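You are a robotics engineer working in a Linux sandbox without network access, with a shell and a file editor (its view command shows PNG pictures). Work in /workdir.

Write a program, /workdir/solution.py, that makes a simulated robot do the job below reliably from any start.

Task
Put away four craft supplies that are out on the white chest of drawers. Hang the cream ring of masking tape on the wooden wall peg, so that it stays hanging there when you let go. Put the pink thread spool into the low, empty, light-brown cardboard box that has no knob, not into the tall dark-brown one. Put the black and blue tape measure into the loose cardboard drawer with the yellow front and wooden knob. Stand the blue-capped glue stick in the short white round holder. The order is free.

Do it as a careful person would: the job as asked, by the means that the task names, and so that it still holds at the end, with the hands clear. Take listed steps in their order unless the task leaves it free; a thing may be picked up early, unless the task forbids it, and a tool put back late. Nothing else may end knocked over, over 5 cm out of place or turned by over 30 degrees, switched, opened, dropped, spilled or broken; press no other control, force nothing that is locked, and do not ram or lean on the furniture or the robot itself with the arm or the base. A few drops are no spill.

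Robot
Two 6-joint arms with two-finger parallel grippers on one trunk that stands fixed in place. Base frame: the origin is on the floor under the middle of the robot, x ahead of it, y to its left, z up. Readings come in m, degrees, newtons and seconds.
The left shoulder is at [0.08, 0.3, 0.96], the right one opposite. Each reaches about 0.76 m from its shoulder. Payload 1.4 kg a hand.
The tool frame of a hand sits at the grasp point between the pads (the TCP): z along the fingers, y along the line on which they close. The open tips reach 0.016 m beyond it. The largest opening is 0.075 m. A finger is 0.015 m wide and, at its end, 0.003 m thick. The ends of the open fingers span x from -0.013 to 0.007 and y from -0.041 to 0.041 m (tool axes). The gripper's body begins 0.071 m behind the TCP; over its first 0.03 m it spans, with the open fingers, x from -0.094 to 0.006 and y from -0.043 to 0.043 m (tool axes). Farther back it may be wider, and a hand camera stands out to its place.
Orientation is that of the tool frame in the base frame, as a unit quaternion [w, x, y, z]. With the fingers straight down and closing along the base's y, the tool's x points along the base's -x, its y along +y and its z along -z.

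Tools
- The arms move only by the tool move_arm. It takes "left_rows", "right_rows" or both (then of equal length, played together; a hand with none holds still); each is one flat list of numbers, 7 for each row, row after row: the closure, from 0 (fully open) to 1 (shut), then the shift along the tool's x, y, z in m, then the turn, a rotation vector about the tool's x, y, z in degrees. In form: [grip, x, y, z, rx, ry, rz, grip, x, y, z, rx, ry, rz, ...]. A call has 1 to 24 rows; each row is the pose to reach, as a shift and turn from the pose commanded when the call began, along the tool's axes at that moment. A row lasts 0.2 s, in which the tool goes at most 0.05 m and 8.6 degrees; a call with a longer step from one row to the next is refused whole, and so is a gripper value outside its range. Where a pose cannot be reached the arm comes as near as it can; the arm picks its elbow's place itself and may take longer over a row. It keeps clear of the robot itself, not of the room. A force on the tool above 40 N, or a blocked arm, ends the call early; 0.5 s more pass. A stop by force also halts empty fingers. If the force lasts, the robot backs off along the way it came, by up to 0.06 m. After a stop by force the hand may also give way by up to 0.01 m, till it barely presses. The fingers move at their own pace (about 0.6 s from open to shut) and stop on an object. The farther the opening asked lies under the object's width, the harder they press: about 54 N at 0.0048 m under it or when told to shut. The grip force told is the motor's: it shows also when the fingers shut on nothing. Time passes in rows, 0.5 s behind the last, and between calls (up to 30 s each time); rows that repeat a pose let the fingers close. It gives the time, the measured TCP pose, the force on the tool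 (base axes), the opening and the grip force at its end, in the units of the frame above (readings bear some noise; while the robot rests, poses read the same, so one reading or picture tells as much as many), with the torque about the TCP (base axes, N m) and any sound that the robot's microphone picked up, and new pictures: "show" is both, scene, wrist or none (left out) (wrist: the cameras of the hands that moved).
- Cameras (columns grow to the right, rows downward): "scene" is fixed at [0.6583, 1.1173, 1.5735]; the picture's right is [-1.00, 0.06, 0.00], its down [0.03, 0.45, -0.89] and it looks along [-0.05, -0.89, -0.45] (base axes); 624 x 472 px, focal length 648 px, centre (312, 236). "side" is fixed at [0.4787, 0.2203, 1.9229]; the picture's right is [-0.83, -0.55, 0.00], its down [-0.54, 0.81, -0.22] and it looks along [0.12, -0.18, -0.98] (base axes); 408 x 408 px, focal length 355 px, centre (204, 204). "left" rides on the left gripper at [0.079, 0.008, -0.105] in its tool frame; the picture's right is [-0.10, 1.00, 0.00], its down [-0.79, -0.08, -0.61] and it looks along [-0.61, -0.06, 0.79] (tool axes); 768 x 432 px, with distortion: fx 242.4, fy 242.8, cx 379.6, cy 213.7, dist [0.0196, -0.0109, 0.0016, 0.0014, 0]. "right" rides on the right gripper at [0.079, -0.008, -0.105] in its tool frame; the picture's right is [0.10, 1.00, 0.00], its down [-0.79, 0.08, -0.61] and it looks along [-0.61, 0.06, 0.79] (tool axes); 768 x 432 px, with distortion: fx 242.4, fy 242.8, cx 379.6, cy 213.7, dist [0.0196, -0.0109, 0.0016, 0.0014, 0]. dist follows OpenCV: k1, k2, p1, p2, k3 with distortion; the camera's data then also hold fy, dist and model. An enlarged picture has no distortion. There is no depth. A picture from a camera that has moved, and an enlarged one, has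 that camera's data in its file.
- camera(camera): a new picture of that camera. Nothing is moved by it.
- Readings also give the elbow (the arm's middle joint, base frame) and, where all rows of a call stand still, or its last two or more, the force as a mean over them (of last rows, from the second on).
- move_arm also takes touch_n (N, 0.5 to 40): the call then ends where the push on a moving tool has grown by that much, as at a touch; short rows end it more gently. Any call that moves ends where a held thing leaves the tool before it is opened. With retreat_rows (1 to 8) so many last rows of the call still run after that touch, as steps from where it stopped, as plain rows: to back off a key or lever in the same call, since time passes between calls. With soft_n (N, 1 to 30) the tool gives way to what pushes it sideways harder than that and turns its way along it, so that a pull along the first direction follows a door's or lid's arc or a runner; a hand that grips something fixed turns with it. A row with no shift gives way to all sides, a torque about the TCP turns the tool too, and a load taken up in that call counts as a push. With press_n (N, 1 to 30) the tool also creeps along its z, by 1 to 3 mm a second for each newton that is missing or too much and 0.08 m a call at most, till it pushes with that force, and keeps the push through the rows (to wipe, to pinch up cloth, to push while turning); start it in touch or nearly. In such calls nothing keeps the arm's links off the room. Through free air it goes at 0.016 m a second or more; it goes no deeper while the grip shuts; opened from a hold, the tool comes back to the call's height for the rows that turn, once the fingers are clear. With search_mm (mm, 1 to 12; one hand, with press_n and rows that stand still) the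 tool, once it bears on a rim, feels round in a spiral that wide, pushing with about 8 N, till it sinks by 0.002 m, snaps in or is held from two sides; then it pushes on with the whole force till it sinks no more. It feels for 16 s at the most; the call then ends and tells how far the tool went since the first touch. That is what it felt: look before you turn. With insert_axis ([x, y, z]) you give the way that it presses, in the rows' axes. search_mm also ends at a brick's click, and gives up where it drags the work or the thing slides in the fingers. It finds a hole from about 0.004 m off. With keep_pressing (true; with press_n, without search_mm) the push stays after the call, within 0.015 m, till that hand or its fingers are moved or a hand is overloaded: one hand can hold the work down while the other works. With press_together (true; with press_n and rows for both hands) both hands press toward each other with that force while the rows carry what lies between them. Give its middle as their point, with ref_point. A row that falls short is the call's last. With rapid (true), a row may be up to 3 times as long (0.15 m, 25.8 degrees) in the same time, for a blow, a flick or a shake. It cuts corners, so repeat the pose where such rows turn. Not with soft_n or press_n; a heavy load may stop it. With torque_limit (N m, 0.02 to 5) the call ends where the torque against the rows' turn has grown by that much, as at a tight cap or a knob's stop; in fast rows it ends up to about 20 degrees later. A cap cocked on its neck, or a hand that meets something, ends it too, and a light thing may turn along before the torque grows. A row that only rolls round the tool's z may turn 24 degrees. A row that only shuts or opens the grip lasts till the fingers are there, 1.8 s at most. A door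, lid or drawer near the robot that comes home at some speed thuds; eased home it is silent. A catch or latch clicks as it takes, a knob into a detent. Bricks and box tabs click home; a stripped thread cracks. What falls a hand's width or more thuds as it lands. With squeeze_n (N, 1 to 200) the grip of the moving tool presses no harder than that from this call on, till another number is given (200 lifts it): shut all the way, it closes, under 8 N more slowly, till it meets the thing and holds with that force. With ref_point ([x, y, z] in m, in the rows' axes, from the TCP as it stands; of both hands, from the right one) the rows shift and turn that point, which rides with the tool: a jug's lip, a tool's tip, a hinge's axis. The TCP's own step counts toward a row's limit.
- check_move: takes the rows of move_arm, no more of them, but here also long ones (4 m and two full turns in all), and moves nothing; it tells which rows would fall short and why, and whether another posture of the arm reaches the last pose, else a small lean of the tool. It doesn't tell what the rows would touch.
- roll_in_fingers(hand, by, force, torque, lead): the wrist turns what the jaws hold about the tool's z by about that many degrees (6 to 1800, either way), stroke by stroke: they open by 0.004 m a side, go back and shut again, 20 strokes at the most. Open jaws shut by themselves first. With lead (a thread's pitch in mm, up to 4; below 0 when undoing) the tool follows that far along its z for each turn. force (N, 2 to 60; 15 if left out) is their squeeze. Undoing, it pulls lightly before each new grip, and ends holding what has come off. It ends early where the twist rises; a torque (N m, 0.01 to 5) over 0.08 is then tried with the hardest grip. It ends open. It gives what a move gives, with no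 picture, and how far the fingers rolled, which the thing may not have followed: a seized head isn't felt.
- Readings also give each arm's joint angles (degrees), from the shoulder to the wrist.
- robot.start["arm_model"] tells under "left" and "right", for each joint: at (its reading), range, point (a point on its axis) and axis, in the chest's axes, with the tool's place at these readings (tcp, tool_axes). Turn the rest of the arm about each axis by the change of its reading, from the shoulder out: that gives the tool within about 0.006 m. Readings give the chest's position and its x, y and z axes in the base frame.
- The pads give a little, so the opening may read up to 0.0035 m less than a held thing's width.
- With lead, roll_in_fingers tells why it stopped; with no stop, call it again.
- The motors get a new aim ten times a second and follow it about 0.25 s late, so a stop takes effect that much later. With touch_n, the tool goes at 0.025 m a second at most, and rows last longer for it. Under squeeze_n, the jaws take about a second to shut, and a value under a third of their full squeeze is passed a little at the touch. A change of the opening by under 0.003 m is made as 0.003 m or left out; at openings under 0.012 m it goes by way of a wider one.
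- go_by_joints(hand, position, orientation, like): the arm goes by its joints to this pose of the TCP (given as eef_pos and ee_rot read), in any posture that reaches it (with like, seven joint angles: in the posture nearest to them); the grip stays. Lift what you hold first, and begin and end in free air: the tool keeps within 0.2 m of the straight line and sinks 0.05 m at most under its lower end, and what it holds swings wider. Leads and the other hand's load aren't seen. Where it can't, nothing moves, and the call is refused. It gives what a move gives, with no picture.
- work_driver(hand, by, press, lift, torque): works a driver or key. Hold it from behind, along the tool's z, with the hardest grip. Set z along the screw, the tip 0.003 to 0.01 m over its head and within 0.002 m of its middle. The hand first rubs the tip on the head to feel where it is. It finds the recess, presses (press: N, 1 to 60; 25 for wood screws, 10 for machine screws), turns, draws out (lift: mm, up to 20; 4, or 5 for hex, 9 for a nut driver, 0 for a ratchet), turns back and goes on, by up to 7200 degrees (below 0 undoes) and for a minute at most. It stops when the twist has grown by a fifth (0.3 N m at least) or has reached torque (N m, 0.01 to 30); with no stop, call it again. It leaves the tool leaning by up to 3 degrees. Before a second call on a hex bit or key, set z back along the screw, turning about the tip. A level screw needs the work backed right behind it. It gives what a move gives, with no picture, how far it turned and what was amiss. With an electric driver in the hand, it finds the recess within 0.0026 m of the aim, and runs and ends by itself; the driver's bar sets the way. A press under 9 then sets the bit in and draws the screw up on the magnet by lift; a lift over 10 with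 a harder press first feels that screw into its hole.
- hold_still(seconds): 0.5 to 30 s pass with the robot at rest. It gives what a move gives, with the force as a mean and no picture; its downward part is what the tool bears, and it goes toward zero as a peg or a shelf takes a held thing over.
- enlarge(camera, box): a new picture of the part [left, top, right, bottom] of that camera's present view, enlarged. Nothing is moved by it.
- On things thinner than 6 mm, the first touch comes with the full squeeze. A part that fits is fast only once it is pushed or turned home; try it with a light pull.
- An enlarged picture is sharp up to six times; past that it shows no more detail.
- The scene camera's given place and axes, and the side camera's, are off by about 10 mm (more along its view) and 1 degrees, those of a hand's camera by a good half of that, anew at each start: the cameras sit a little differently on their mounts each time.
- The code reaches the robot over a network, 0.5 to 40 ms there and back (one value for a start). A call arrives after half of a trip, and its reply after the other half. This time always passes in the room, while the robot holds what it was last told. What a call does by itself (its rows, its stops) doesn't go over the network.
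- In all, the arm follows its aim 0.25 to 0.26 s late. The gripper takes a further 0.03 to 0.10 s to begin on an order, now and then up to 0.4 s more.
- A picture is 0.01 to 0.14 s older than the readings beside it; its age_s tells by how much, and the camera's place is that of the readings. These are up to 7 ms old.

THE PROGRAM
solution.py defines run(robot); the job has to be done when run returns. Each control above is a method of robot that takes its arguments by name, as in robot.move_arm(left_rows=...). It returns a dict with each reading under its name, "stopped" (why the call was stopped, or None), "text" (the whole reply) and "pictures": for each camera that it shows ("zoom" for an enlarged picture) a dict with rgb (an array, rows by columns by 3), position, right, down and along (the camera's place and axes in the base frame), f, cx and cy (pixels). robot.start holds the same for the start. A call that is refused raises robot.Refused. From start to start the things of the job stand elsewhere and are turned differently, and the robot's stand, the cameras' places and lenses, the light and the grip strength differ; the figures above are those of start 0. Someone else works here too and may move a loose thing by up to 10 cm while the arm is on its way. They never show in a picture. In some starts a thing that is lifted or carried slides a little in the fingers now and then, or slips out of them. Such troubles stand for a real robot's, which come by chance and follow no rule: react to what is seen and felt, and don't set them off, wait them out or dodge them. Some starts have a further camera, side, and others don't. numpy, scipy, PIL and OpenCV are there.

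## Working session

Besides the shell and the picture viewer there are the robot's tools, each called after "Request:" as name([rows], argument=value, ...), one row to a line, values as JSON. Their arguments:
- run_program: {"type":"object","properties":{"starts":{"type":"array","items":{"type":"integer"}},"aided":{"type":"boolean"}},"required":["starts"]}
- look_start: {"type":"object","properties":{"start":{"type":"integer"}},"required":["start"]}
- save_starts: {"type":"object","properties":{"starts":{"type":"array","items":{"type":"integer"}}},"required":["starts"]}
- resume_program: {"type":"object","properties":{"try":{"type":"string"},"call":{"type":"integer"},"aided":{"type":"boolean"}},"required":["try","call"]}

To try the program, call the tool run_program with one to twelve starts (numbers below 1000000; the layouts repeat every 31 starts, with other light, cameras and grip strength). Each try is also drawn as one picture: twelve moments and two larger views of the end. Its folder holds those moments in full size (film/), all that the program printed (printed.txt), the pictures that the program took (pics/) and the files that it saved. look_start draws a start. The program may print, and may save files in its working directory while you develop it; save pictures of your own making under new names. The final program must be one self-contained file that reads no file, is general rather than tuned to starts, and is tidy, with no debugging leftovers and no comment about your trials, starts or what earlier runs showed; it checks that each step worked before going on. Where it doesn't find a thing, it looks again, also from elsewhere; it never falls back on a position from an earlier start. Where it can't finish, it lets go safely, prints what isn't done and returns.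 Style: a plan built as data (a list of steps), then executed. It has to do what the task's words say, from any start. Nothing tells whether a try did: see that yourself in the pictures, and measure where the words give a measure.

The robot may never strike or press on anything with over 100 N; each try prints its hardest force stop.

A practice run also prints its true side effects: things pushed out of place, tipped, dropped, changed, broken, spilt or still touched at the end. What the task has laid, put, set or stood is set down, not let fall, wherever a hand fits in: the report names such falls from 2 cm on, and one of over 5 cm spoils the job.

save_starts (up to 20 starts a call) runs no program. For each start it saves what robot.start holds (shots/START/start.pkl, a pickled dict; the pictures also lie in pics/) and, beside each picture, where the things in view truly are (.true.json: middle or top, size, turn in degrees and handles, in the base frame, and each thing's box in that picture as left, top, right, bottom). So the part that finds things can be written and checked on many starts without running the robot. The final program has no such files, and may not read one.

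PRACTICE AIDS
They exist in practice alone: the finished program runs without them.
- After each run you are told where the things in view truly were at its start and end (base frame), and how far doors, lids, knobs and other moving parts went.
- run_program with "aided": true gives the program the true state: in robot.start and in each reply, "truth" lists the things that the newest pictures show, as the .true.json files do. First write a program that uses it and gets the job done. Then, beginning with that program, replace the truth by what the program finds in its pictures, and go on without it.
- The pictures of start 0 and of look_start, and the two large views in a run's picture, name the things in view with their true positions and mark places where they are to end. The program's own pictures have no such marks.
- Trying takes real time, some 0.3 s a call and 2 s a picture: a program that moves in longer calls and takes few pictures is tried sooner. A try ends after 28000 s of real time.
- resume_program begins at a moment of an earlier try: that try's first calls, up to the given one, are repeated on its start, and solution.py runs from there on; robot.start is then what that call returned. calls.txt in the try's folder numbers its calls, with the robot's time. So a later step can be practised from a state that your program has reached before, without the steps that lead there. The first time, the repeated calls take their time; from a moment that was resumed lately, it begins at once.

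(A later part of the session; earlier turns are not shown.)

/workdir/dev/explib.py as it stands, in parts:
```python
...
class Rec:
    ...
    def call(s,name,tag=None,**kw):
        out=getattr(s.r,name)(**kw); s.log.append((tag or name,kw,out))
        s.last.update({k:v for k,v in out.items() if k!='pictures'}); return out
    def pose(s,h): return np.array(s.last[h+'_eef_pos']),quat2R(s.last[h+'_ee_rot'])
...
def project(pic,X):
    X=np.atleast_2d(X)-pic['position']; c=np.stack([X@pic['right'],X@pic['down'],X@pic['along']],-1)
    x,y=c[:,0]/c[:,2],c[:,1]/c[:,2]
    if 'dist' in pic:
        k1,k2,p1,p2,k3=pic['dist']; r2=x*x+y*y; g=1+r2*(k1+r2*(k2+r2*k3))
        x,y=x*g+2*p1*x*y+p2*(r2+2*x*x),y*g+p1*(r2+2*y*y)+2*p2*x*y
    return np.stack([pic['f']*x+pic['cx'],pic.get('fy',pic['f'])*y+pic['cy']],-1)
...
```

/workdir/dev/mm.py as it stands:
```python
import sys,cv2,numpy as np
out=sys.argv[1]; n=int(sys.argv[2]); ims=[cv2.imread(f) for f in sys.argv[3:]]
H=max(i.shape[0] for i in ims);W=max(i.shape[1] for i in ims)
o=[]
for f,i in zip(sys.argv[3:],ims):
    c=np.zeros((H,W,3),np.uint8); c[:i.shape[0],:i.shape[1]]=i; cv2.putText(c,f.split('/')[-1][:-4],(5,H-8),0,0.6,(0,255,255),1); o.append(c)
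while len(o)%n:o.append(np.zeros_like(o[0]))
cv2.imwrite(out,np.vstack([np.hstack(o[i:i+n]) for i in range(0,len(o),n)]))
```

Request:
run_program(starts=[0,1,3,22,9,8], aided=true)

```text
start 0: the program ran to its end; ended at 54 s after 40 calls; force stops 0; side effects: none; picture: runs/005_start0/film.png
truly, at the start (base frame, m): masking tape middle [0.63, 0.16, 0.852], turned -90.0 degrees; wall peg top [0.842, 0.305, 1.121], turned -90.0 degrees; thread spool middle [0.57, -0.02, 0.86], turned -90.0 degrees; brown cardboard box middle [0.67, -0.12, 0.865], turned -90.0 degrees; tape measure middle [0.49, 0.179, 0.873], turned 0.0 degrees; unfitted cardboard drawer middle [0.492, 0.07, 0.867], turned -90.0 degrees; glue stick middle [0.47, -0.07, 0.888], turned -90.0 degrees; short cardboard holder top [0.53, -0.16, 0.843], turned -90.0 degrees; index card middle [0.5, -0.28, 0.84], turned -88.0 degrees; sticky label middle [0.5, -0.41, 0.841], turned -90.0 degrees; label backing card middle [0.5, -0.41, 0.84], turned -90.0 degrees; short cardboard holder middle [0.53, -0.16, 0.887], turned -90.0 degrees; pencil middle [0.27, 0.418, 0.764], turned -4.0 degrees; rubber stamp middle [0.63, -0.27, 0.879], turned -90.0 degrees; cardboard offcut middle [0.499, -0.518, 0.846], turned -88.0 degrees; pencilled card middle [0.3, 0.505, 0.761], turned -4.0 degrees
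truly, at the end (base frame, m): masking tape middle [0.63, 0.16, 0.852], turned -90.0 degrees; wall peg top [0.842, 0.305, 1.121], turned -90.0 degrees; thread spool middle [0.57, -0.02, 0.86], turned -90.0 degrees; brown cardboard box middle [0.67, -0.12, 0.865], turned -90.0 degrees; tape measure middle [0.49, 0.179, 0.873], turned 0.0 degrees; unfitted cardboard drawer middle [0.492, 0.07, 0.867], turned -90.0 degrees; glue stick middle [0.47, -0.07, 0.888], turned -90.0 degrees; short cardboard holder top [0.53, -0.16, 0.843], turned -90.0 degrees; index card middle [0.5, -0.28, 0.84], turned -88.0 degrees; pencil middle [0.27, 0.418, 0.764], turned -4.0 degrees; sticky label middle [0.5, -0.41, 0.841], turned -90.0 degrees; label backing card middle [0.5, -0.41, 0.84], turned -90.0 degrees; short cardboard holder middle [0.53, -0.16, 0.887], turned -90.0 degrees; press screw handle middle [0.56, 0.489, 0.998], turned to 0.0 degrees (shut 0.0, open 2520.0); pencilled card middle [0.3, 0.505, 0.761], turned -4.0 degrees; cardboard offcut middle [0.499, -0.518, 0.846], turned -88.0 degrees
truly, parts that move: press screw handle turns from 0 (shut) to 2520 (open) degrees: 0 at the start, 0 to 0 on the way, 0 at the end; press platen slides from 0 (shut) to 56 (open) mm: 0 at the start, 0 to 0 on the way, 0 at the end; top left craft chest drawer slides from 0 (shut) to 373 (open) mm: 0 at the start, 0 to 0 on the way, 0 at the end; red cardboard drawer slides from 0 (shut) to 82 (open) mm: 0 at the start, 0 to 0 on the way, 0 at the end
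left to [0.36 0.3  1.02] err mm [ 0.1 -0.1 -3.2] deg [-0.09  0.71 -0.24] F [-1.7, 0.9, -4.3] q [ 0.   7.7 87.  75.9 89.9 -0.2]
right to [ 0.36  -0.301  1.02 ] err mm [ 0.3  0.3 -3.8] deg [0.1  0.94 0.12] F [-0.1, -0.7, 0.1] q [-0.1  7.9 87.  76.  89.8 -0.2]
left to [0.47 0.19 1.04] err mm [ 0.5  1.  -4.9] deg [0.26 0.16 0.64]
left to [0.49 0.18 0.99] err mm [-0.1 -0.5 -4.2] deg [-0.03  0.89 -0.47]
UNREACHABLE left [0.51 0.1  1.02]
UNREACHABLE left [0.57 0.16 1.02]
UNREACHABLE left [0.59 0.17 1.03]
left to [0.55 0.2  1.12] err mm [-0.4 -0.9  0.8] deg [-0.27 -0.13 -0.01]
left to [0.71 0.25 1.1 ] err mm [-5.3  0.9  5. ] deg [0.01 0.03 0.16]
left to [0.45 0.2  1.15] err mm [ 7.  -0.7 -1.5] deg [ 0.27 -1.02 -0.24]
UNREACHABLE right [ 0.45 -0.1   1.06]
UNREACHABLE right [ 0.5  -0.15  1.06]
UNREACHABLE right [ 0.55 -0.03  1.04]
UNREACHABLE right [ 0.61 -0.11  1.07]
UNREACHABLE right [ 0.61 -0.09  1.06]
right to [ 0.47 -0.07  1.06] err mm [ 2.2 -1.2 -1.8] deg [ 0.02 -0.25  0.21]

start 1: the program ran to its end; ended at 68 s after 54 calls; force stops 0; side effects: none; picture: runs/005_start1/film.png
truly, at the start (base frame, m): masking tape middle [0.53, 0.21, 0.852], turned -90.0 degrees; wall peg top [0.742, 0.355, 1.121], turned -90.0 degrees; thread spool middle [0.582, -0.058, 0.86], turned 112.0 degrees; brown cardboard box middle [0.621, -0.155, 0.865], turned -104.0 degrees; tape measure middle [0.407, 0.227, 0.873], turned -145.0 degrees; unfitted cardboard drawer middle [0.38, 0.108, 0.867], turned 101.0 degrees; glue stick middle [0.446, 0.026, 0.888], turned 78.0 degrees; short cardboard holder top [0.43, -0.11, 0.843], turned -90.0 degrees; sticky label middle [0.4, -0.36, 0.841], turned -90.0 degrees; label backing card middle [0.4, -0.36, 0.84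], turned -90.0 degrees; index card middle [0.4, -0.23, 0.84], turned -88.0 degrees; rubber stamp middle [0.53, -0.22, 0.879], turned -90.0 degrees; cardboard offcut middle [0.399, -0.468, 0.846], turned -88.0 degrees; ink pad middle [0.58, -0.34, 0.848], turned -90.0 degrees; cardboard offcut middle [0.441, -0.47, 0.846], turned -93.0 degrees; short cardboard holder middle [0.43, -0.11, 0.887], turned -90.0 degrees
truly, at the end (base frame, m): masking tape middle [0.53, 0.21, 0.852], turned -90.0 degrees; wall peg top [0.742, 0.355, 1.121], turned -90.0 degrees; thread spool middle [0.582, -0.058, 0.86], turned 112.0 degrees; brown cardboard box middle [0.621, -0.155, 0.865], turned -104.0 degrees; tape measure middle [0.407, 0.227, 0.873], turned -145.0 degrees; unfitted cardboard drawer middle [0.38, 0.108, 0.867], turned 101.0 degrees; glue stick middle [0.446, 0.026, 0.888], turned 78.0 degrees; short cardboard holder top [0.43, -0.11, 0.843], turned -90.0 degrees; sticky label middle [0.4, -0.36, 0.841], turned -90.0 degrees; label backing card middle [0.4, -0.36, 0.84], turned -90.0 degrees; index card middle [0.4, -0.23, 0.84], turned -88.0 degrees; press screw handle middle [0.46, 0.539, 0.998], turned to 0.0 degrees (shut 0.0, open 2520.0); cardboard offcut middle [0.399, -0.468, 0.846], turned -88.0 degrees; short cardboard holder middle [0.43, -0.11, 0.887], turned -90.0 degrees; cardboard offcut middle [0.441, -0.47, 0.846], turned -93.0 degrees; cardboard offcut middle [0.398, -0.51, 0.846], turned -94.0 degrees
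truly, parts that move: press screw handle turns from 0 (shut) to 2520 (open) degrees: 0 at the start, 0 to 0 on the way, 0 at the end; press platen slides from 0 (shut) to 56 (open) mm: 0 at the start, 0 to 0 on the way, 0 at the end; top left craft chest drawer slides from 0 (shut) to 373 (open) mm: 0 at the start, 0 to 0 on the way, 0 at the end
left to [0.306 0.3   1.02 ] err mm [-1.2 -2.1 -1.4] deg [ 0.25  0.48 -0.21] F [-0.2, 1.3, -2.0] q [ 0.6 -4.4 99.1 75.8 90.4  0.3]
right to [ 0.36  -0.299  1.02 ] err mm [ 0.2 -1.9 -4.1] deg [-0.23  0.82 -0.02] F [-0.8, 0.9, -2.5] q [-0.1  7.8 87.2 75.8 90.2 -0.1]
left to [0.37 0.24 1.04] err mm [ 1.6  1.5 -2.3] deg [0.78 0.17 0.23]
left to [0.39 0.23 0.99] err mm [ 1.9 -2.5 -1.2] deg [-0.5   0.66 -0.44]
left to [0.41 0.15 1.02] err mm [-3.2  3.   1.8] deg [ 0.31 -1.04  1.04]
left to [0.47 0.21 1.02] err mm [ 1.9 -5.5 -5.6] deg [-0.43  0.95 -1.4 ]
left to [0.49 0.22 1.03] err mm [-2.5  1.8  5.2] deg [ 0.55 -1.1   1.07]
left to [0.45 0.25 1.12] err mm [ 1.6  0.4 -1.6] deg [-0.1   0.87 -0.71]
left to [0.61 0.3  1.1 ] err mm [-4.   1.6  1.5] deg [-0.45  0.28  0.52]
left to [0.45 0.2  1.15] err mm [ 4.  -1.4 -5.2] deg [ 0.29 -0.16 -0.5 ]
right to [ 0.35 -0.05  1.06] err mm [-2.5  2.5 -1.8] deg [0.35 0.29 0.3 ]
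right to [ 0.4  -0.1   1.06] err mm [-1.9 -1.4  0.5] deg [-0.31  0.11  0.29]
UNREACHABLE right [0.45 0.02 1.04]
right to [ 0.51 -0.06  1.07] err mm [ 2.6 -1.6  2.1] deg [-0.61 -0.03 -0.58]
right to [ 0.51 -0.04  1.06] err mm [-0.6  0.5  1.7] deg [ 0.43 -0.46 -0.25]
right to [ 0.37 -0.02  1.06] err mm [ 4.1  1.4 -7.5] deg [-0.16  0.8   0.54]

start 3: the program ran to its end; ended at 64 s after 52 calls; force stops 0; side effects: none; picture: runs/005_start3/film.png
truly, at the start (base frame, m): masking tape middle [0.58, 0.11, 0.852], turned -90.0 degrees; wall peg top [0.792, 0.255, 1.121], turned -90.0 degrees; thread spool middle [0.663, -0.061, 0.86], turned -121.0 degrees; brown cardboard box middle [0.571, -0.054, 0.865], turned 94.0 degrees; tape measure middle [0.453, 0.127, 0.873], turned -59.0 degrees; unfitted cardboard drawer middle [0.431, 0.02, 0.867], turned -99.0 degrees; glue stick middle [0.399, -0.212, 0.888], turned -74.0 degrees; short cardboard holder top [0.48, -0.21, 0.843], turned -90.0 degrees; index card middle [0.45, -0.33, 0.84], turned -88.0 degrees; short cardboard holder middle [0.48, -0.21, 0.887], turned -90.0 degrees; press platen middle [0.51, 0.46, 0.848], slid to 0.0 (shut 0.0, open 0.056); press screw handle middle [0.51, 0.439, 0.998], turned to 0.0 degrees (shut 0.0, open 2520.0); sticky label middle [0.45, -0.46, 0.841], turned -90.0 degrees; label backing card middle [0.45, -0.46, 0.84], turned -90.0 degrees; pencil middle [0.22, 0.368, 0.764], turned -4.0 degrees; pencilled card middle [0.25, 0.455, 0.761], turned -4.0 degrees
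truly, at the end (base frame, m): masking tape middle [0.58, 0.11, 0.852], turned -90.0 degrees; wall peg top [0.792, 0.255, 1.121], turned -90.0 degrees; thread spool middle [0.663, -0.061, 0.86], turned -121.0 degrees; brown cardboard box middle [0.571, -0.054, 0.865], turned 94.0 degrees; tape measure middle [0.453, 0.127, 0.873], turned -59.0 degrees; unfitted cardboard drawer middle [0.431, 0.02, 0.867], turned -99.0 degrees; glue stick middle [0.399, -0.212, 0.888], turned -74.0 degrees; short cardboard holder top [0.48, -0.21, 0.843], turned -90.0 degrees; press screw handle middle [0.51, 0.439, 0.998], turned to 0.0 degrees (shut 0.0, open 2520.0); index card middle [0.45, -0.33, 0.84], turned -88.0 degrees; short cardboard holder middle [0.48, -0.21, 0.887], turned -90.0 degrees; sticky label middle [0.45, -0.46, 0.841], turned -90.0 degrees; label backing card middle [0.45, -0.46, 0.84], turned -90.0 degrees; pencilled card middle [0.25, 0.455, 0.761], turned -4.0 degrees; press platen middle [0.51, 0.46, 0.848], slid to 0.0 (shut 0.0, open 0.056); rubber stamp middle [0.58, -0.32, 0.879], turned -90.0 degrees
truly, parts that move: press platen slides from 0 (shut) to 56 (open) mm: 0 at the start, 0 to 0 on the way, 0 at the end; press screw handle turns from 0 (shut) to 2520 (open) degrees: 0 at the start, 0 to 0 on the way, 0 at the end; top left craft chest drawer slides from 0 (shut) to 373 (open) mm: 0 at the start, 0 to 0 on the way, 0 at the end; red cardboard drawer slides from 0 (shut) to 82 (open) mm: 0 at the start, 0 to 0 on the way, 0 at the end; brown cardboard drawer slides from 0 (shut) to 82 (open) mm: 0 at the start, 0 to 0 on the way, 0 at the end
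left to [0.36  0.303 1.02 ] err mm [ 0.2  0.  -3.9] deg [0.11 0.71 0.01] F [4.1, -0.8, 1.7] q [-0.6  7.8 87.1 75.8 90.  -0.6]
right to [ 0.304 -0.298  1.02 ] err mm [-0.3  0.6 -3.9] deg [0.22 0.6  0.13] F [-0.4, 0.6, -2.4] q [  0.4  -4.7 100.   75.3  89.8   0.3]
left to [0.42 0.14 1.04] err mm [ 1.7  1.1 -3.1] deg [0.12 0.28 0.03]
left to [0.44 0.13 0.99] err mm [ 0.9 -0.4 -4.2] deg [ 0.06  0.66 -0.34]
UNREACHABLE left [0.46 0.05 1.02]
left to [0.52 0.11 1.02] err mm [-5.2  0.   7. ] deg [ 0.52 -0.67  0.74]
left to [0.54 0.12 1.03] err mm [ 2.4 -1.7  2. ] deg [-0.32 -0.56  0.02]
left to [0.5  0.15 1.12] err mm [ 3.6  1.2 -5.6] deg [ 0.41  1.3  -0.47]
left to [0.66 0.2  1.1 ] err mm [-4.  -0.3  5.9] deg [-0.56 -0.78  0.12]
left to [0.45 0.2  1.15] err mm [ 7.1  0.7 -1.1] deg [ 0.07 -0.26 -0.35]
right to [ 0.4  -0.15  1.06] err mm [ 0.7 -0.3 -0.3] deg [-0.09 -0.37  0.09]
right to [ 0.45 -0.2   1.06] err mm [-3.1  0.8 -0.7] deg [-0.25  0.8   0.29]
UNREACHABLE right [ 0.5  -0.08  1.04]
right to [ 0.56 -0.16  1.07] err mm [ 2.  -0.8  2.9] deg [ 0.12 -0.52 -0.71]
right to [ 0.56 -0.14  1.06] err mm [0.7 0.5 0.7] deg [ 0.22 -0.35  0.22]
right to [ 0.42 -0.12  1.06] err mm [ 4.5  0.7 -3.5] deg [-0.06  0.33  0.32]

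start 22: the program ran to its end; ended at 65 s after 52 calls; force stops 0; side effects: none; picture: runs/005_start22/film.png
truly, at the start (base frame, m): masking tape middle [0.575, 0.083, 0.852], turned 14.0 degrees; wall peg top [0.792, 0.255, 1.121], turned -90.0 degrees; thread spool middle [0.555, -0.09, 0.86], turned -172.0 degrees; brown cardboard box middle [0.64, -0.215, 0.865], turned -100.0 degrees; tape measure middle [0.423, 0.104, 0.873], turned 2.0 degrees; unfitted cardboard drawer middle [0.446, 0.011, 0.867], turned -179.0 degrees; glue stick middle [0.5, -0.088, 0.888], turned 61.0 degrees; short cardboard holder top [0.48, -0.21, 0.843], turned -90.0 degrees; index card middle [0.45, -0.33, 0.84], turned -88.0 degrees; short cardboard holder middle [0.48, -0.21, 0.887], turned -90.0 degrees; press platen middle [0.51, 0.46, 0.848], slid to 0.0 (shut 0.0, open 0.056); press screw handle middle [0.51, 0.439, 0.998], turned to 0.0 degrees (shut 0.0, open 2520.0); sticky label middle [0.45, -0.46, 0.841], turned -90.0 degrees; label backing card middle [0.45, -0.46, 0.84], turned -90.0 degrees; pencil middle [0.22, 0.368, 0.764], turned -4.0 degrees; pencilled card middle [0.25, 0.455, 0.761], turned -4.0 degrees
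truly, at the end (base frame, m): masking tape middle [0.575, 0.083, 0.852], turned 14.0 degrees; wall peg top [0.792, 0.255, 1.121], turned -90.0 degrees; thread spool middle [0.555, -0.09, 0.86], turned -172.0 degrees; brown cardboard box middle [0.64, -0.215, 0.865], turned -100.0 degrees; tape measure middle [0.423, 0.104, 0.873], turned 2.0 degrees; unfitted cardboard drawer middle [0.446, 0.011, 0.867], turned -179.0 degrees; glue stick middle [0.5, -0.088, 0.888], turned 61.0 degrees; short cardboard holder top [0.48, -0.21, 0.843], turned -90.0 degrees; press screw handle middle [0.51, 0.439, 0.998], turned to 0.0 degrees (shut 0.0, open 2520.0); index card middle [0.45, -0.33, 0.84], turned -88.0 degrees; short cardboard holder middle [0.48, -0.21, 0.887], turned -90.0 degrees; pencil middle [0.22, 0.368, 0.764], turned -4.0 degrees; sticky label middle [0.45, -0.46, 0.841], turned -90.0 degrees; label backing card middle [0.45, -0.46, 0.84], turned -90.0 degrees; pencilled card middle [0.25, 0.455, 0.761], turned -4.0 degrees; press platen middle [0.51, 0.46, 0.848], slid to 0.0 (shut 0.0, open 0.056)
truly, parts that move: press platen slides from 0 (shut) to 56 (open) mm: 0 at the start, 0 to 0 on the way, 0 at the end; press screw handle turns from 0 (shut) to 2520 (open) degrees: 0 at the start, 0 to 0 on the way, 0 at the end; top left craft chest drawer slides from 0 (shut) to 373 (open) mm: 0 at the start, 0 to 0 on the way, 0 at the end; red cardboard drawer slides from 0 (shut) to 82 (open) mm: 0 at the start, 0 to 0 on the way, 0 at the end; brown cardboard drawer slides from 0 (shut) to 82 (open) mm: 0 at the start, 0 to 0 on the way, 0 at the end
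left to [0.36  0.298 1.02 ] err mm [-1.3 -0.2 -2. ] deg [-0.33  0.6  -0.14] F [-1.6, -0.7, -2.4] q [ 0.3  7.4 87.1 76.  89.8  0.2]
right to [ 0.306 -0.3    1.02 ] err mm [ 2.  -0.7 -5. ] deg [0.11 0.6  0.01] F [0.1, 0.1, -2.5] q [-0.2 -3.8 99.3 75.  89.9 -0.2]
left to [0.42 0.14 1.04] err mm [ 0.5  2.4 -1.2] deg [-0.07 -0.28 -0.1 ]
left to [0.44 0.13 0.99] err mm [-0.1 -0.6 -6.2] deg [ 0.36  1.47 -0.05]
UNREACHABLE left [0.46 0.05 1.02]
left to [0.52 0.11 1.02] err mm [-3.3 -0.5  8.5] deg [ 0.1  -1.33  0.54]
left to [0.54 0.12 1.03] err mm [ 2.1 -0.6  0.3] deg [-0.3  -0.28  0.01]
left to [0.5  0.15 1.12] err mm [ 3.4 -0.5 -7.4] deg [ 0.59  1.56 -0.34]
left to [0.66 0.2  1.1 ] err mm [-4.6  0.2  4.8] deg [-0.56 -0.46  0.12]
left to [0.45 0.2  1.15] err mm [ 9.1 -1.6  3.7] deg [ 0.11 -0.83 -0.2 ]
right to [ 0.4  -0.15  1.06] err mm [-1.3 -2.7 -3.5] deg [ 0.34 -0.05  0.05]
right to [ 0.45 -0.2   1.06] err mm [-1.5  3.   2.9] deg [0.04 0.19 0.37]
UNREACHABLE right [ 0.5  -0.08  1.04]
right to [ 0.56 -0.16  1.07] err mm [ 1.5 -0.5  0.7] deg [-0.42 -0.01 -0.75]
right to [ 0.56 -0.14  1.06] err mm [ 1.9 -0.2 -0.1] deg [ 0.13 -0.23 -0.04]
right to [ 0.42 -0.12  1.06] err mm [ 0.5 -0.9 -5.4] deg [-0.25  0.54  0.52]

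start 9: the program ran to its end; ended at 65 s after 52 calls; force stops 0; side effects: none; picture: runs/005_start9/film.png
truly, at the start (base frame, m): masking tape middle [0.58, 0.11, 0.852], turned -90.0 degrees; wall peg top [0.792, 0.255, 1.121], turned -90.0 degrees; thread spool middle [0.52, -0.07, 0.86], turned -90.0 degrees; brown cardboard box middle [0.62, -0.17, 0.865], turned -90.0 degrees; tape measure middle [0.44, 0.129, 0.873], turned 0.0 degrees; unfitted cardboard drawer middle [0.442, 0.02, 0.867], turned -90.0 degrees; glue stick middle [0.42, -0.12, 0.888], turned -90.0 degrees; short cardboard holder top [0.48, -0.21, 0.843], turned -90.0 degrees; index card middle [0.45, -0.33, 0.84], turned -88.0 degrees; short cardboard holder middle [0.48, -0.21, 0.887], turned -90.0 degrees; press platen middle [0.51, 0.46, 0.848], slid to 0.0 (shut 0.0, open 0.056); press screw handle middle [0.51, 0.439, 0.998], turned to 0.0 degrees (shut 0.0, open 2520.0); sticky label middle [0.45, -0.46, 0.841], turned -90.0 degrees; label backing card middle [0.45, -0.46, 0.84], turned -90.0 degrees; pencil middle [0.22, 0.368, 0.764], turned -4.0 degrees; pencilled card middle [0.25, 0.455, 0.761], turned -4.0 degrees
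truly, at the end (base frame, m): masking tape middle [0.58, 0.11, 0.852], turned -90.0 degrees; wall peg top [0.792, 0.255, 1.121], turned -90.0 degrees; thread spool middle [0.52, -0.07, 0.86], turned -90.0 degrees; brown cardboard box middle [0.62, -0.17, 0.865], turned -90.0 degrees; tape measure middle [0.44, 0.129, 0.873], turned 0.0 degrees; unfitted cardboard drawer middle [0.442, 0.02, 0.867], turned -90.0 degrees; glue stick middle [0.42, -0.12, 0.888], turned -90.0 degrees; short cardboard holder top [0.48, -0.21, 0.843], turned -90.0 degrees; press screw handle middle [0.51, 0.439, 0.998], turned to 0.0 degrees (shut 0.0, open 2520.0); index card middle [0.45, -0.33, 0.84], turned -88.0 degrees; short cardboard holder middle [0.48, -0.21, 0.887], turned -90.0 degrees; pencil middle [0.22, 0.368, 0.764], turned -4.0 degrees; sticky label middle [0.45, -0.46, 0.841], turned -90.0 degrees; label backing card middle [0.45, -0.46, 0.84], turned -90.0 degrees; pencilled card middle [0.25, 0.455, 0.761], turned -4.0 degrees; press platen middle [0.51, 0.46, 0.848], slid to 0.0 (shut 0.0, open 0.056)
truly, parts that move: press platen slides from 0 (shut) to 56 (open) mm: 0 at the start, 0 to 0 on the way, 0 at the end; press screw handle turns from 0 (shut) to 2520 (open) degrees: 0 at the start, 0 to 0 on the way, 0 at the end; top left craft chest drawer slides from 0 (shut) to 373 (open) mm: 0 at the start, 0 to 0 on the way, 0 at the end; red cardboard drawer slides from 0 (shut) to 82 (open) mm: 0 at the start, 0 to 0 on the way, 0 at the end; brown cardboard drawer slides from 0 (shut) to 82 (open) mm: 0 at the start, 0 to 0 on the way, 0 at the end
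left to [0.36  0.301 1.02 ] err mm [ 0.4 -0.1 -4. ] deg [ 0.25  0.48 -0.21] F [0.9, -1.1, -0.4] q [ 0.1  7.6 87.4 75.5 90.2 -0.2]
right to [ 0.304 -0.299  1.02 ] err mm [-0.2  0.4 -2.6] deg [0.23 0.6  0.02] F [3.1, -1.6, 0.9] q [ 0.1 -4.6 99.6 75.6 89.8  0.1]
left to [0.42 0.14 1.04] err mm [ 1.5 -0.3 -2.6] deg [ 0.21 -0.23 -0.43]
left to [0.44 0.13 0.99] err mm [-0.5  0.  -3.5] deg [0.34 0.89 0.06]
UNREACHABLE left [0.46 0.05 1.02]
left to [0.52 0.11 1.02] err mm [-1.7 -0.6  6.3] deg [ 0.01 -1.21  0.5 ]
left to [0.54 0.12 1.03] err mm [ 0.7 -0.1  1.4] deg [ 0.06  0.02 -0.22]
left to [0.5  0.15 1.12] err mm [ 2.9  1.3 -7.1] deg [ 0.09  1.29 -0.42]
left to [0.66 0.2  1.1 ] err mm [-5.6 -0.8  6.3] deg [-0.24 -0.62  0.1 ]
left to [0.45 0.2  1.15] err mm [ 6.9  0.3 -0.5] deg [-0.16 -0.51  0.04]
right to [ 0.4  -0.15  1.06] err mm [ 0.  -0.8 -3.3] deg [ 0.22  0.16 -0.19]
right to [ 0.45 -0.2   1.06] err mm [-2.   1.5 -0.6] deg [-0.01  0.55  0.7 ]
UNREACHABLE right [ 0.5  -0.08  1.04]
right to [ 0.56 -0.16  1.07] err mm [-0.1 -1.   1.4] deg [-0.23 -0.2  -1.19]
right to [ 0.56 -0.14  1.06] err mm [ 3.4  0.2 -3. ] deg [ 0.11 -0.    0.13]
right to [ 0.42 -0.12  1.06] err mm [ 3.2 -1.9 -1.4] deg [-0.13  0.07  0.66]

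start 8: the program ran to its end; ended at 71 s after 56 calls; force stops 0; side effects: none; picture: runs/005_start8/film.png
truly, at the start (base frame, m): masking tape middle [0.53, 0.16, 0.852], turned -90.0 degrees; wall peg top [0.742, 0.305, 1.121], turned -90.0 degrees; thread spool middle [0.47, -0.02, 0.86], turned -90.0 degrees; brown cardboard box middle [0.57, -0.12, 0.865], turned -90.0 degrees; tape measure middle [0.39, 0.179, 0.873], turned 0.0 degrees; unfitted cardboard drawer middle [0.392, 0.07, 0.867], turned -90.0 degrees; glue stick middle [0.37, -0.07, 0.888], turned -90.0 degrees; short cardboard holder top [0.43, -0.16, 0.843], turned -90.0 degrees; index card middle [0.4, -0.28, 0.84], turned -88.0 degrees; sticky label middle [0.4, -0.41, 0.841], turned -90.0 degrees; label backing card middle [0.4, -0.41, 0.84], turned -90.0 degrees; rubber stamp middle [0.53, -0.27, 0.879], turned -90.0 degrees; short cardboard holder middle [0.43, -0.16, 0.887], turned -90.0 degrees; ink pad middle [0.58, -0.39, 0.848], turned -90.0 degrees; press platen middle [0.46, 0.51, 0.848], slid to 0.0 (shut 0.0, open 0.056); press screw handle middle [0.46, 0.489, 0.998], turned to 0.0 degrees (shut 0.0, open 2520.0)
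truly, at the end (base frame, m): masking tape middle [0.53, 0.16, 0.852], turned -90.0 degrees; wall peg top [0.742, 0.305, 1.121], turned -90.0 degrees; thread spool middle [0.47, -0.02, 0.86], turned -90.0 degrees; brown cardboard box middle [0.57, -0.12, 0.865], turned -90.0 degrees; tape measure middle [0.39, 0.179, 0.873], turned 0.0 degrees; unfitted cardboard drawer middle [0.392, 0.07, 0.867], turned -90.0 degrees; glue stick middle [0.37, -0.07, 0.888], turned -90.0 degrees; short cardboard holder top [0.43, -0.16, 0.843], turned -90.0 degrees; index card middle [0.4, -0.28, 0.84], turned -88.0 degrees; press screw handle middle [0.46, 0.489, 0.998], turned to 0.0 degrees (shut 0.0, open 2520.0); short cardboard holder middle [0.43, -0.16, 0.887], turned -90.0 degrees; sticky label middle [0.4, -0.41, 0.841], turned -90.0 degrees; label backing card middle [0.4, -0.41, 0.84], turned -90.0 degrees; rubber stamp middle [0.53, -0.27, 0.879], turned -90.0 degrees; cardboard offcut middle [0.399, -0.518, 0.846], turned -88.0 degrees; pencil middle [0.17, 0.418, 0.764], turned -4.0 degrees
truly, parts that move: press platen slides from 0 (shut) to 56 (open) mm: 0 at the start, 0 to 0 on the way, 0 at the end; press screw handle turns from 0 (shut) to 2520 (open) degrees: 0 at the start, 0 to 0 on the way, 0 at the end; top right craft chest drawer slides from 0 (shut) to 373 (open) mm: 0 at the start, 0 to 0 on the way, 0 at the end; top left craft chest drawer slides from 0 (shut) to 373 (open) mm: 0 at the start, 0 to 0 on the way, 0 at the end
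left to [0.36  0.299 1.02 ] err mm [-1.   0.8 -4.8] deg [ 0.12  0.6  -0.1 ] F [-1.9, -0.3, -2.6] q [ 0.1  7.3 87.8 75.4 90.1  0. ]
right to [ 0.36 -0.3   1.02] err mm [ 0.1  0.4 -6.5] deg [0.  0.6 0. ] F [-2.9, -0.4, -3.5] q [ 0.1  7.5 88.1 75.  90.   0. ]
left to [0.37 0.19 1.04] err mm [1.  4.2 1.1] deg [-0.02 -0.04  0.71]
left to [0.39 0.18 0.99] err mm [-0.3 -2.9 -0.8] deg [ 0.01  0.55 -0.7 ]
left to [0.41 0.1  1.02] err mm [0.9 2.6 0.4] deg [ 0.3  -0.54  0.63]
left to [0.47 0.16 1.02] err mm [-0.5 -4.2 -6.6] deg [ 0.06  0.9  -1.02]
left to [0.49 0.17 1.03] err mm [-1.6  0.4  6.6] deg [-0.07 -1.27  0.62]
left to [0.45 0.2  1.12] err mm [ 3.2  2.8 -2.8] deg [ 0.36  0.98 -0.38]
left to [0.61 0.25 1.1 ] err mm [-6.6 -1.8 -0.3] deg [-0.46  0.28  0.36]
left to [0.45 0.2  1.15] err mm [ 8.7  0.9 -2.4] deg [ 0.27 -0.67 -0.24]
right to [ 0.35 -0.1   1.06] err mm [ 2.7  1.6 -1.6] deg [0.05 0.13 0.13]
right to [ 0.4  -0.15  1.06] err mm [-3.4  0.5 -0.7] deg [-0.    0.33  0.6 ]
right to [ 0.45 -0.03  1.04] err mm [ 3.2 -4.7  1.2] deg [-0.2  -0.55 -1.48]
right to [ 0.51 -0.11  1.07] err mm [ 3.1  7.  -7.4] deg [-0.21  1.07  1.22]
right to [ 0.51 -0.09  1.06] err mm [-2.  -1.5  7.3] deg [ 0.33 -0.92 -0.89]
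right to [ 0.37 -0.07  1.06] err mm [ 2.6 -0.2 -4.5] deg [0.27 0.22 0.89]
```

```bash
cd /workdir; P=runs/005_start9/pics; F=($(ls $P/*.png | grep -v 000_)); echo ${#F[@]}; python3 dev/mm.py view/a.png 3 ${F[1]} ${F[2]} ${F[3]} ${F[6]} ${F[8]} ${F[11]} ${F[14]} ${F[15]} ${F[20]}
```

```text
22
```

View /workdir/view/a.png

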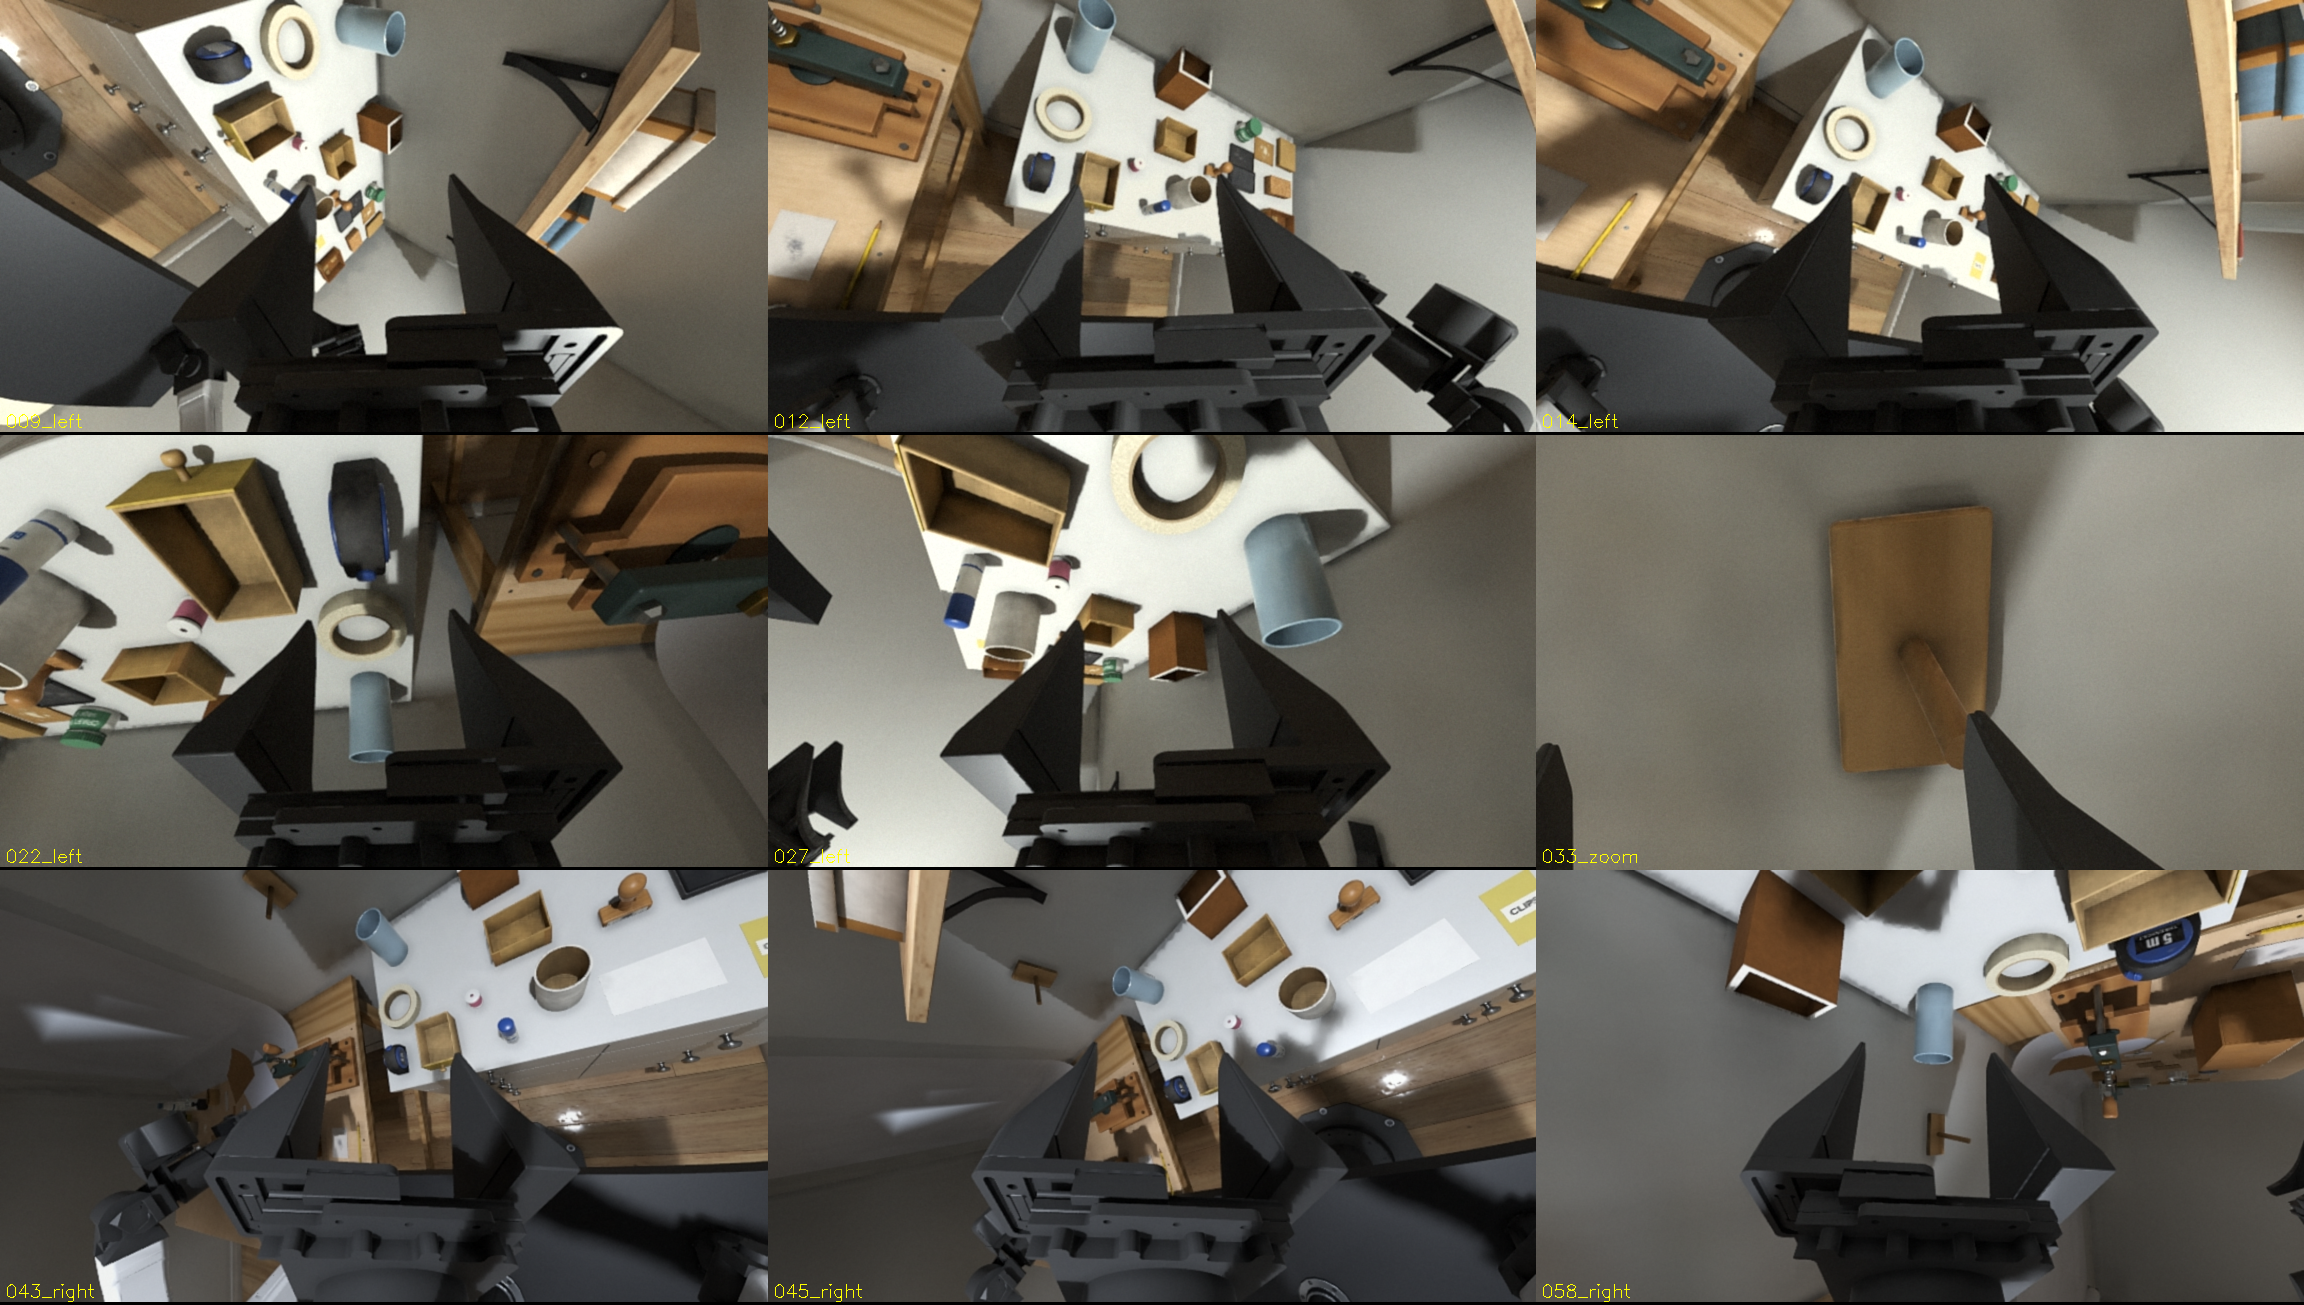

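```bash
mkdir -p /workdir/src; cd /workdir; cat > src/a_geom.py <<'E'
"""Put away four craft supplies with a two-armed robot.

Everything is seen through the hand cameras.  Shape models of the chest, the things on it
and the robot's own fingers are matched to every picture, which tells both where the things
are and where the hand truly is.  Grasps and paths are planned against the same models.
"""
import itertools
from dataclasses import dataclass, field

import cv2
import numpy as np
from scipy import ndimage
from scipy.spatial import ConvexHull
from scipy.spatial.transform import Rotation

MM = 0.001
DEG = np.pi / 180
X, Y, Z = np.eye(3)


# ---------------------------------------------------------------------------------------------
# Poses: 4 x 4 matrices, alone or in stacks
# ---------------------------------------------------------------------------------------------

def pose(place=(0, 0, 0), turn=(0, 0, 0)):
    """The pose at `place`, turned by the rotation vector `turn`."""
    place, turn = np.broadcast_arrays(np.asarray(place, float), np.asarray(turn, float))
    T = np.zeros(place.shape[:-1] + (4, 4))
    T[..., :3, :3] = Rotation.from_rotvec(turn.reshape(-1, 3).copy()).as_matrix().reshape(place.shape + (3,))
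    T[..., :3, 3] = place
    T[..., 3, 3] = 1
    return T


def turned(axis, angle):
    return pose(turn=np.multiply.outer(angle, axis))


def frame(place, *axes):
    T = pose(place)
    T[:3, :3] = Rotation.from_matrix(np.column_stack(axes)).as_matrix()
    return T


def inv(T):
    return np.linalg.inv(T)


def apply(T, points):
    return points @ np.swapaxes(T[..., :3, :3], -1, -2) + T[..., None, :3, 3]


def turn_of(T):
    return Rotation.from_matrix(T[..., :3, :3]).as_rotvec()


def norm(v):
    return np.linalg.norm(v, axis=-1)


def unit(v):
    return v / np.maximum(norm(v), 1e-12)[..., None]


def dot(a, b):
    return (a * b).sum(-1)


def twists(T):
    """World twists (columns: velocity at the origin, spin) of shifts along and turns about T's axes."""
    R = T[:3, :3]
    return np.block([[R, np.cross(T[:3, 3], R.T).T], [np.zeros((3, 3)), R]])


# ---------------------------------------------------------------------------------------------
# Shapes: convex parts, which may be hollow
# ---------------------------------------------------------------------------------------------

class Hull:
    """A convex polyhedron with its face planes and sample points along its edges."""

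    def __init__(self, corners):
        self.corners = np.asarray(corners, float)
        hull = ConvexHull(self.corners)
        self.planes = np.unique(hull.equations.round(7), axis=0)
        spacing = np.clip(norm(np.ptp(self.corners, axis=0)) / 60, 1.5 * MM, 5 * MM)
        samples = []
        for i, (corner_ids, others) in enumerate(zip(hull.simplices, hull.neighbors)):
            for k, j in enumerate(others):
                n1, n2 = hull.equations[i, :3], hull.equations[j, :3]
                if i < j and n1 @ n2 < 0.9999:
                    a, b = self.corners[np.delete(corner_ids, k)]
                    count = int(np.ceil(norm(b - a) / spacing))
                    along = unit(b - a)
                    samples += [(a + (b - a) * (s + 0.5) / count, along, n1, n2) for s in range(count)]
        self.edges = np.array(samples)

    def distance(self, points):
        return (points @ self.planes[:, :3].T + self.planes[:, 3]).max(-1)

    def span(self, origin, rays):
        """Where rays enter and leave the hull; those that miss it leave before they enter."""
        slope = rays @ self.planes[:, :3].T
        slope[slope == 0] = 1e-12
        t = -(self.planes[:, :3] @ origin + self.planes[:, 3]) / slope
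        return np.where(slope < 0, t, 0).max(1), np.where(slope > 0, t, np.inf).min(1)


class Part:
    """A convex piece of one colour, less a convex cavity that is lined with another."""

    def __init__(self, colour, corners, cavity=None, lining=None):
        self.colour, self.lining = colour, lining or colour
        self.outer = Hull(corners)
        self.cavity = None if cavity is None else Hull(cavity)
        self.low, self.high = self.outer.corners.min(0), self.outer.corners.max(0)
        self.centre = (self.low + self.high) / 2
        self.radius = norm(self.outer.corners - self.centre).max()

    def distance(self, points):
        """Distance of points from the part, exact near faces and a little short near edges."""
        distance = self.outer.distance(points)
        if self.cavity:
            walls = self.cavity.planes[np.abs(self.cavity.planes[:, 2]) < 0.5]
            inside = -(points @ walls[:, :3].T + walls[:, 3]).max(-1)
            floor = self.cavity.corners[:, 2].min()
            if floor > self.low[2]:
                inside = np.minimum(inside, points[..., 2] - floor)
            distance = np.maximum(distance, inside)
        return distance

    def hit(self, origin, rays):
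        """How far each ray gets (infinite for a miss) and whether it ends on the lining."""
        near, far = self.outer.span(origin, rays)
        lined = np.zeros(len(rays), bool)
        if self.cavity:
            enter, leave = self.cavity.span(origin, rays)
            lined = (enter < leave) & (enter < near + 0.1 * MM) & (leave > near)
            near = np.where(lined, leave, near)
        return np.where(near < far - 0.1 * MM, near, np.inf), lined

    def outline(self, eye):
        """Edge samples (point, direction) that may show from `eye`: silhouettes and sharp edges."""
        e = self.outer.edges
        sight = eye - e[:, 0]
        front1, front2 = dot(sight, e[:, 2]) > 0, dot(sight, e[:, 3]) > 0
        edges = e[(front1 != front2) | (front1 & (dot(e[:, 2], e[:, 3]) < 0.5))]
        if self.cavity:
            e = self.cavity.edges
            edges = np.concatenate([edges, e[dot(e[:, 2], e[:, 3]) < 0.5]])
        return edges[:, :2]


def prism(outline, bottom, top):
    """Corners, in metres, of an upright prism given in millimetres."""
    return np.array([(x, y, z) for z in (bottom, top) for x, y in outline]) * MM


def circle(diameter, x=0, y=0, sides=32):
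    angles = np.arange(sides) * 2 * np.pi / sides
    return np.column_stack([np.cos(angles), np.sin(angles)]) * diameter / 2 + (x, y)


def oblong(length, width, x=0, y=0):
    return np.array([(-1, -1), (1, -1), (1, 1), (-1, 1)]) * (length / 2, width / 2) + (x, y)


def open_box(colour, length, width, height, wall):
    return Part(colour, prism(oblong(length, width), 0, height),
                prism(oblong(length - 2 * wall, width - 2 * wall), wall, height))


def cup(colour, diameter, height, wall, lining=None, floor=None):
    return Part(colour, prism(circle(diameter), 0, height),
                prism(circle(diameter - 2 * wall), wall if floor is None else floor, height), lining)
E
cat > src/b_cat.py <<'E'


def on_edge(corners):
    """Stands a prism on its side, so that its outline lies in the x-z plane."""
    return corners[:, [0, 2, 1]]


def finger(side):
    """One finger's parts in the tool frame, with the jaws shut."""
    def section(z, back, inner, outer):
        return [(x * MM, side * y * MM, z * MM) for x in (back, 7) for y in (inner, outer)]
    cuts = [section(16, -6, 0, 2.5), section(-12, -30, 0.5, 7), section(-55, -69, 4, 25)]
    return [Part('black', cuts[0] + cuts[1]), Part('black', cuts[1] + cuts[2]),
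            Part('black', section(-55, -95, 4, 25) + section(-68, -95, 4, 25))]


TOP = 0.84
CHEST_DEPTH, CHEST_WIDTH = 0.45, 0.90
MEASURE_OUTLINE = np.vstack([circle(67, 0, 33.5)[:17], [(-33.5, 4), (-30, 0), (30, 0), (33.5, 4)]])
SHAPES = {
    'chest': [Part('white', prism(oblong(CHEST_DEPTH / MM, CHEST_WIDTH / MM, CHEST_DEPTH / MM / 2, -CHEST_WIDTH / MM / 2), -20, 0))],
    'ring': [cup('cream', 112, 25, 18, 'tan', floor=0)],
    'spool': [Part('pink', prism(circle(27, sides=20), 3.5, 36.5)),
              Part('white', prism(circle(30, sides=20), 0, 3.5)),
              Part('white', prism(circle(30, sides=20), 36.5, 40))],
    'glue': [Part('blue', np.vstack([prism(circle(24.5, sides=20), 62, 94), prism(circle(18, sides=20), 96, 97)])),
             Part('white', prism(circle(24, sides=20), 0, 62))],
    'measure': [Part('black', on_edge(prism(MEASURE_OUTLINE, -14, 14))),
                Part('blue', on_edge(prism(circle(50, 0, 33, 24), -15.5, 15.5)))],
    'box': [open_box('tan', 100, 80, 50, 3)],
    'drawer': [open_box('tan', 104, 80, 55, 3), Part('yellow', prism(oblong(1, 80, 52.5), 0, 55))],
    'holder': [cup('white', 72, 95, 2.5, 'tan')],
    'tumbler': [cup('sky', 70, 130, 3)],
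    'tall box': [open_box('brown', 70, 70, 100, 5)],
    'peg': [Part('wood', prism(oblong(12, 60, 6), -50, 50)),
            Part('wood', apply(turned(Y, -80 * DEG), prism(circle(12, sides=16), 0, 80)))],
}
FINGERS = {side: finger(side) for side in (1, -1)}
PALM = [Part('black', prism(oblong(101, 90, -43.5), -95, -66))]
E
cat > dev/lib.py <<'E'
import pickle,glob,json,sys,os,time
for _f in sorted(glob.glob('/workdir/src/[a-z]_*.py')):
    if os.path.basename(_f)[0]<=os.environ.get('UPTO','z'): exec(compile(open(_f).read(),_f,'exec'))
np.set_printoptions(precision=3,suppress=True,linewidth=170)
NAMES={'masking tape':'ring','thread spool':'spool','brown cardboard box':'box','tape measure':'measure','unfitted cardboard drawer':'drawer','glue stick':'glue','short cardboard holder':'holder'}
def true_poses(truth):
    out={}
    for t in truth:
        if t['name']=='wall peg': out['peg']=np.array(t['top'])
        n=NAMES.get(t['name'])
        if n and 'centre' in t:
            c=np.array(t['centre']); yaw=t['yaw']*DEG; c[2]=t['foot_top_z'][0]
            if n=='drawer': yaw-=np.pi/2; c[:2]-=0.008*np.array([np.cos(yaw),np.sin(yaw)])
            out[n]=pose(c,Z*yaw)
    return out
E
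cat > /tmp/t.py <<'E'
exec(open('/workdir/dev/lib.py').read())
# rectify top-down fixed cameras on to the table plane to read off sizes
out=[]
for s,cam in((4,'scene'),(10,'scene')):
    d=pickle.load(open(f'/workdir/shots/{s}/start.pkl','rb')); p=d['pictures'][cam]
    xs,ys=np.meshgrid(0.9-np.arange(600)*0.001,0.3-np.arange(1100)*0.001,indexing='ij')
    P=np.stack([xs,ys,xs*0+0.84],-1)-p['position']; u=(P@p['right'])/(P@p['along'])*p['f']+p['cx']; v=(P@p['down'])/(P@p['along'])*p['f']+p['cy']
    im=cv2.remap(p['rgb'][:,:,::-1],u.astype('f4'),v.astype('f4'),cv2.INTER_CUBIC)
    for i in range(0,600,100): im[i,::4]=(0,0,255); cv2.putText(im,f'{0.9-i/1000:.1f}',(0,i+12),0,0.45,(0,0,255))
    for i in range(0,1100,100): im[::4,i]=(0,0,255); cv2.putText(im,f'{0.3-i/1000:.1f}',(i,595),0,0.45,(0,0,255))
    for n,T in true_poses(json.load(open(f'/workdir/shots/{s}/pics/000_{cam}.true.json'))['things']).items():
        if n!='peg': cv2.circle(im,(int((0.3-T[1,3])*1000),int((0.9-T[0,3])*1000)),3,(0,255,0),-1)
    out.append(im)
cv2.imwrite('/workdir/view/a.png',np.vstack(out))
E
python3 /tmp/t.py
```

```text
(no output)
```

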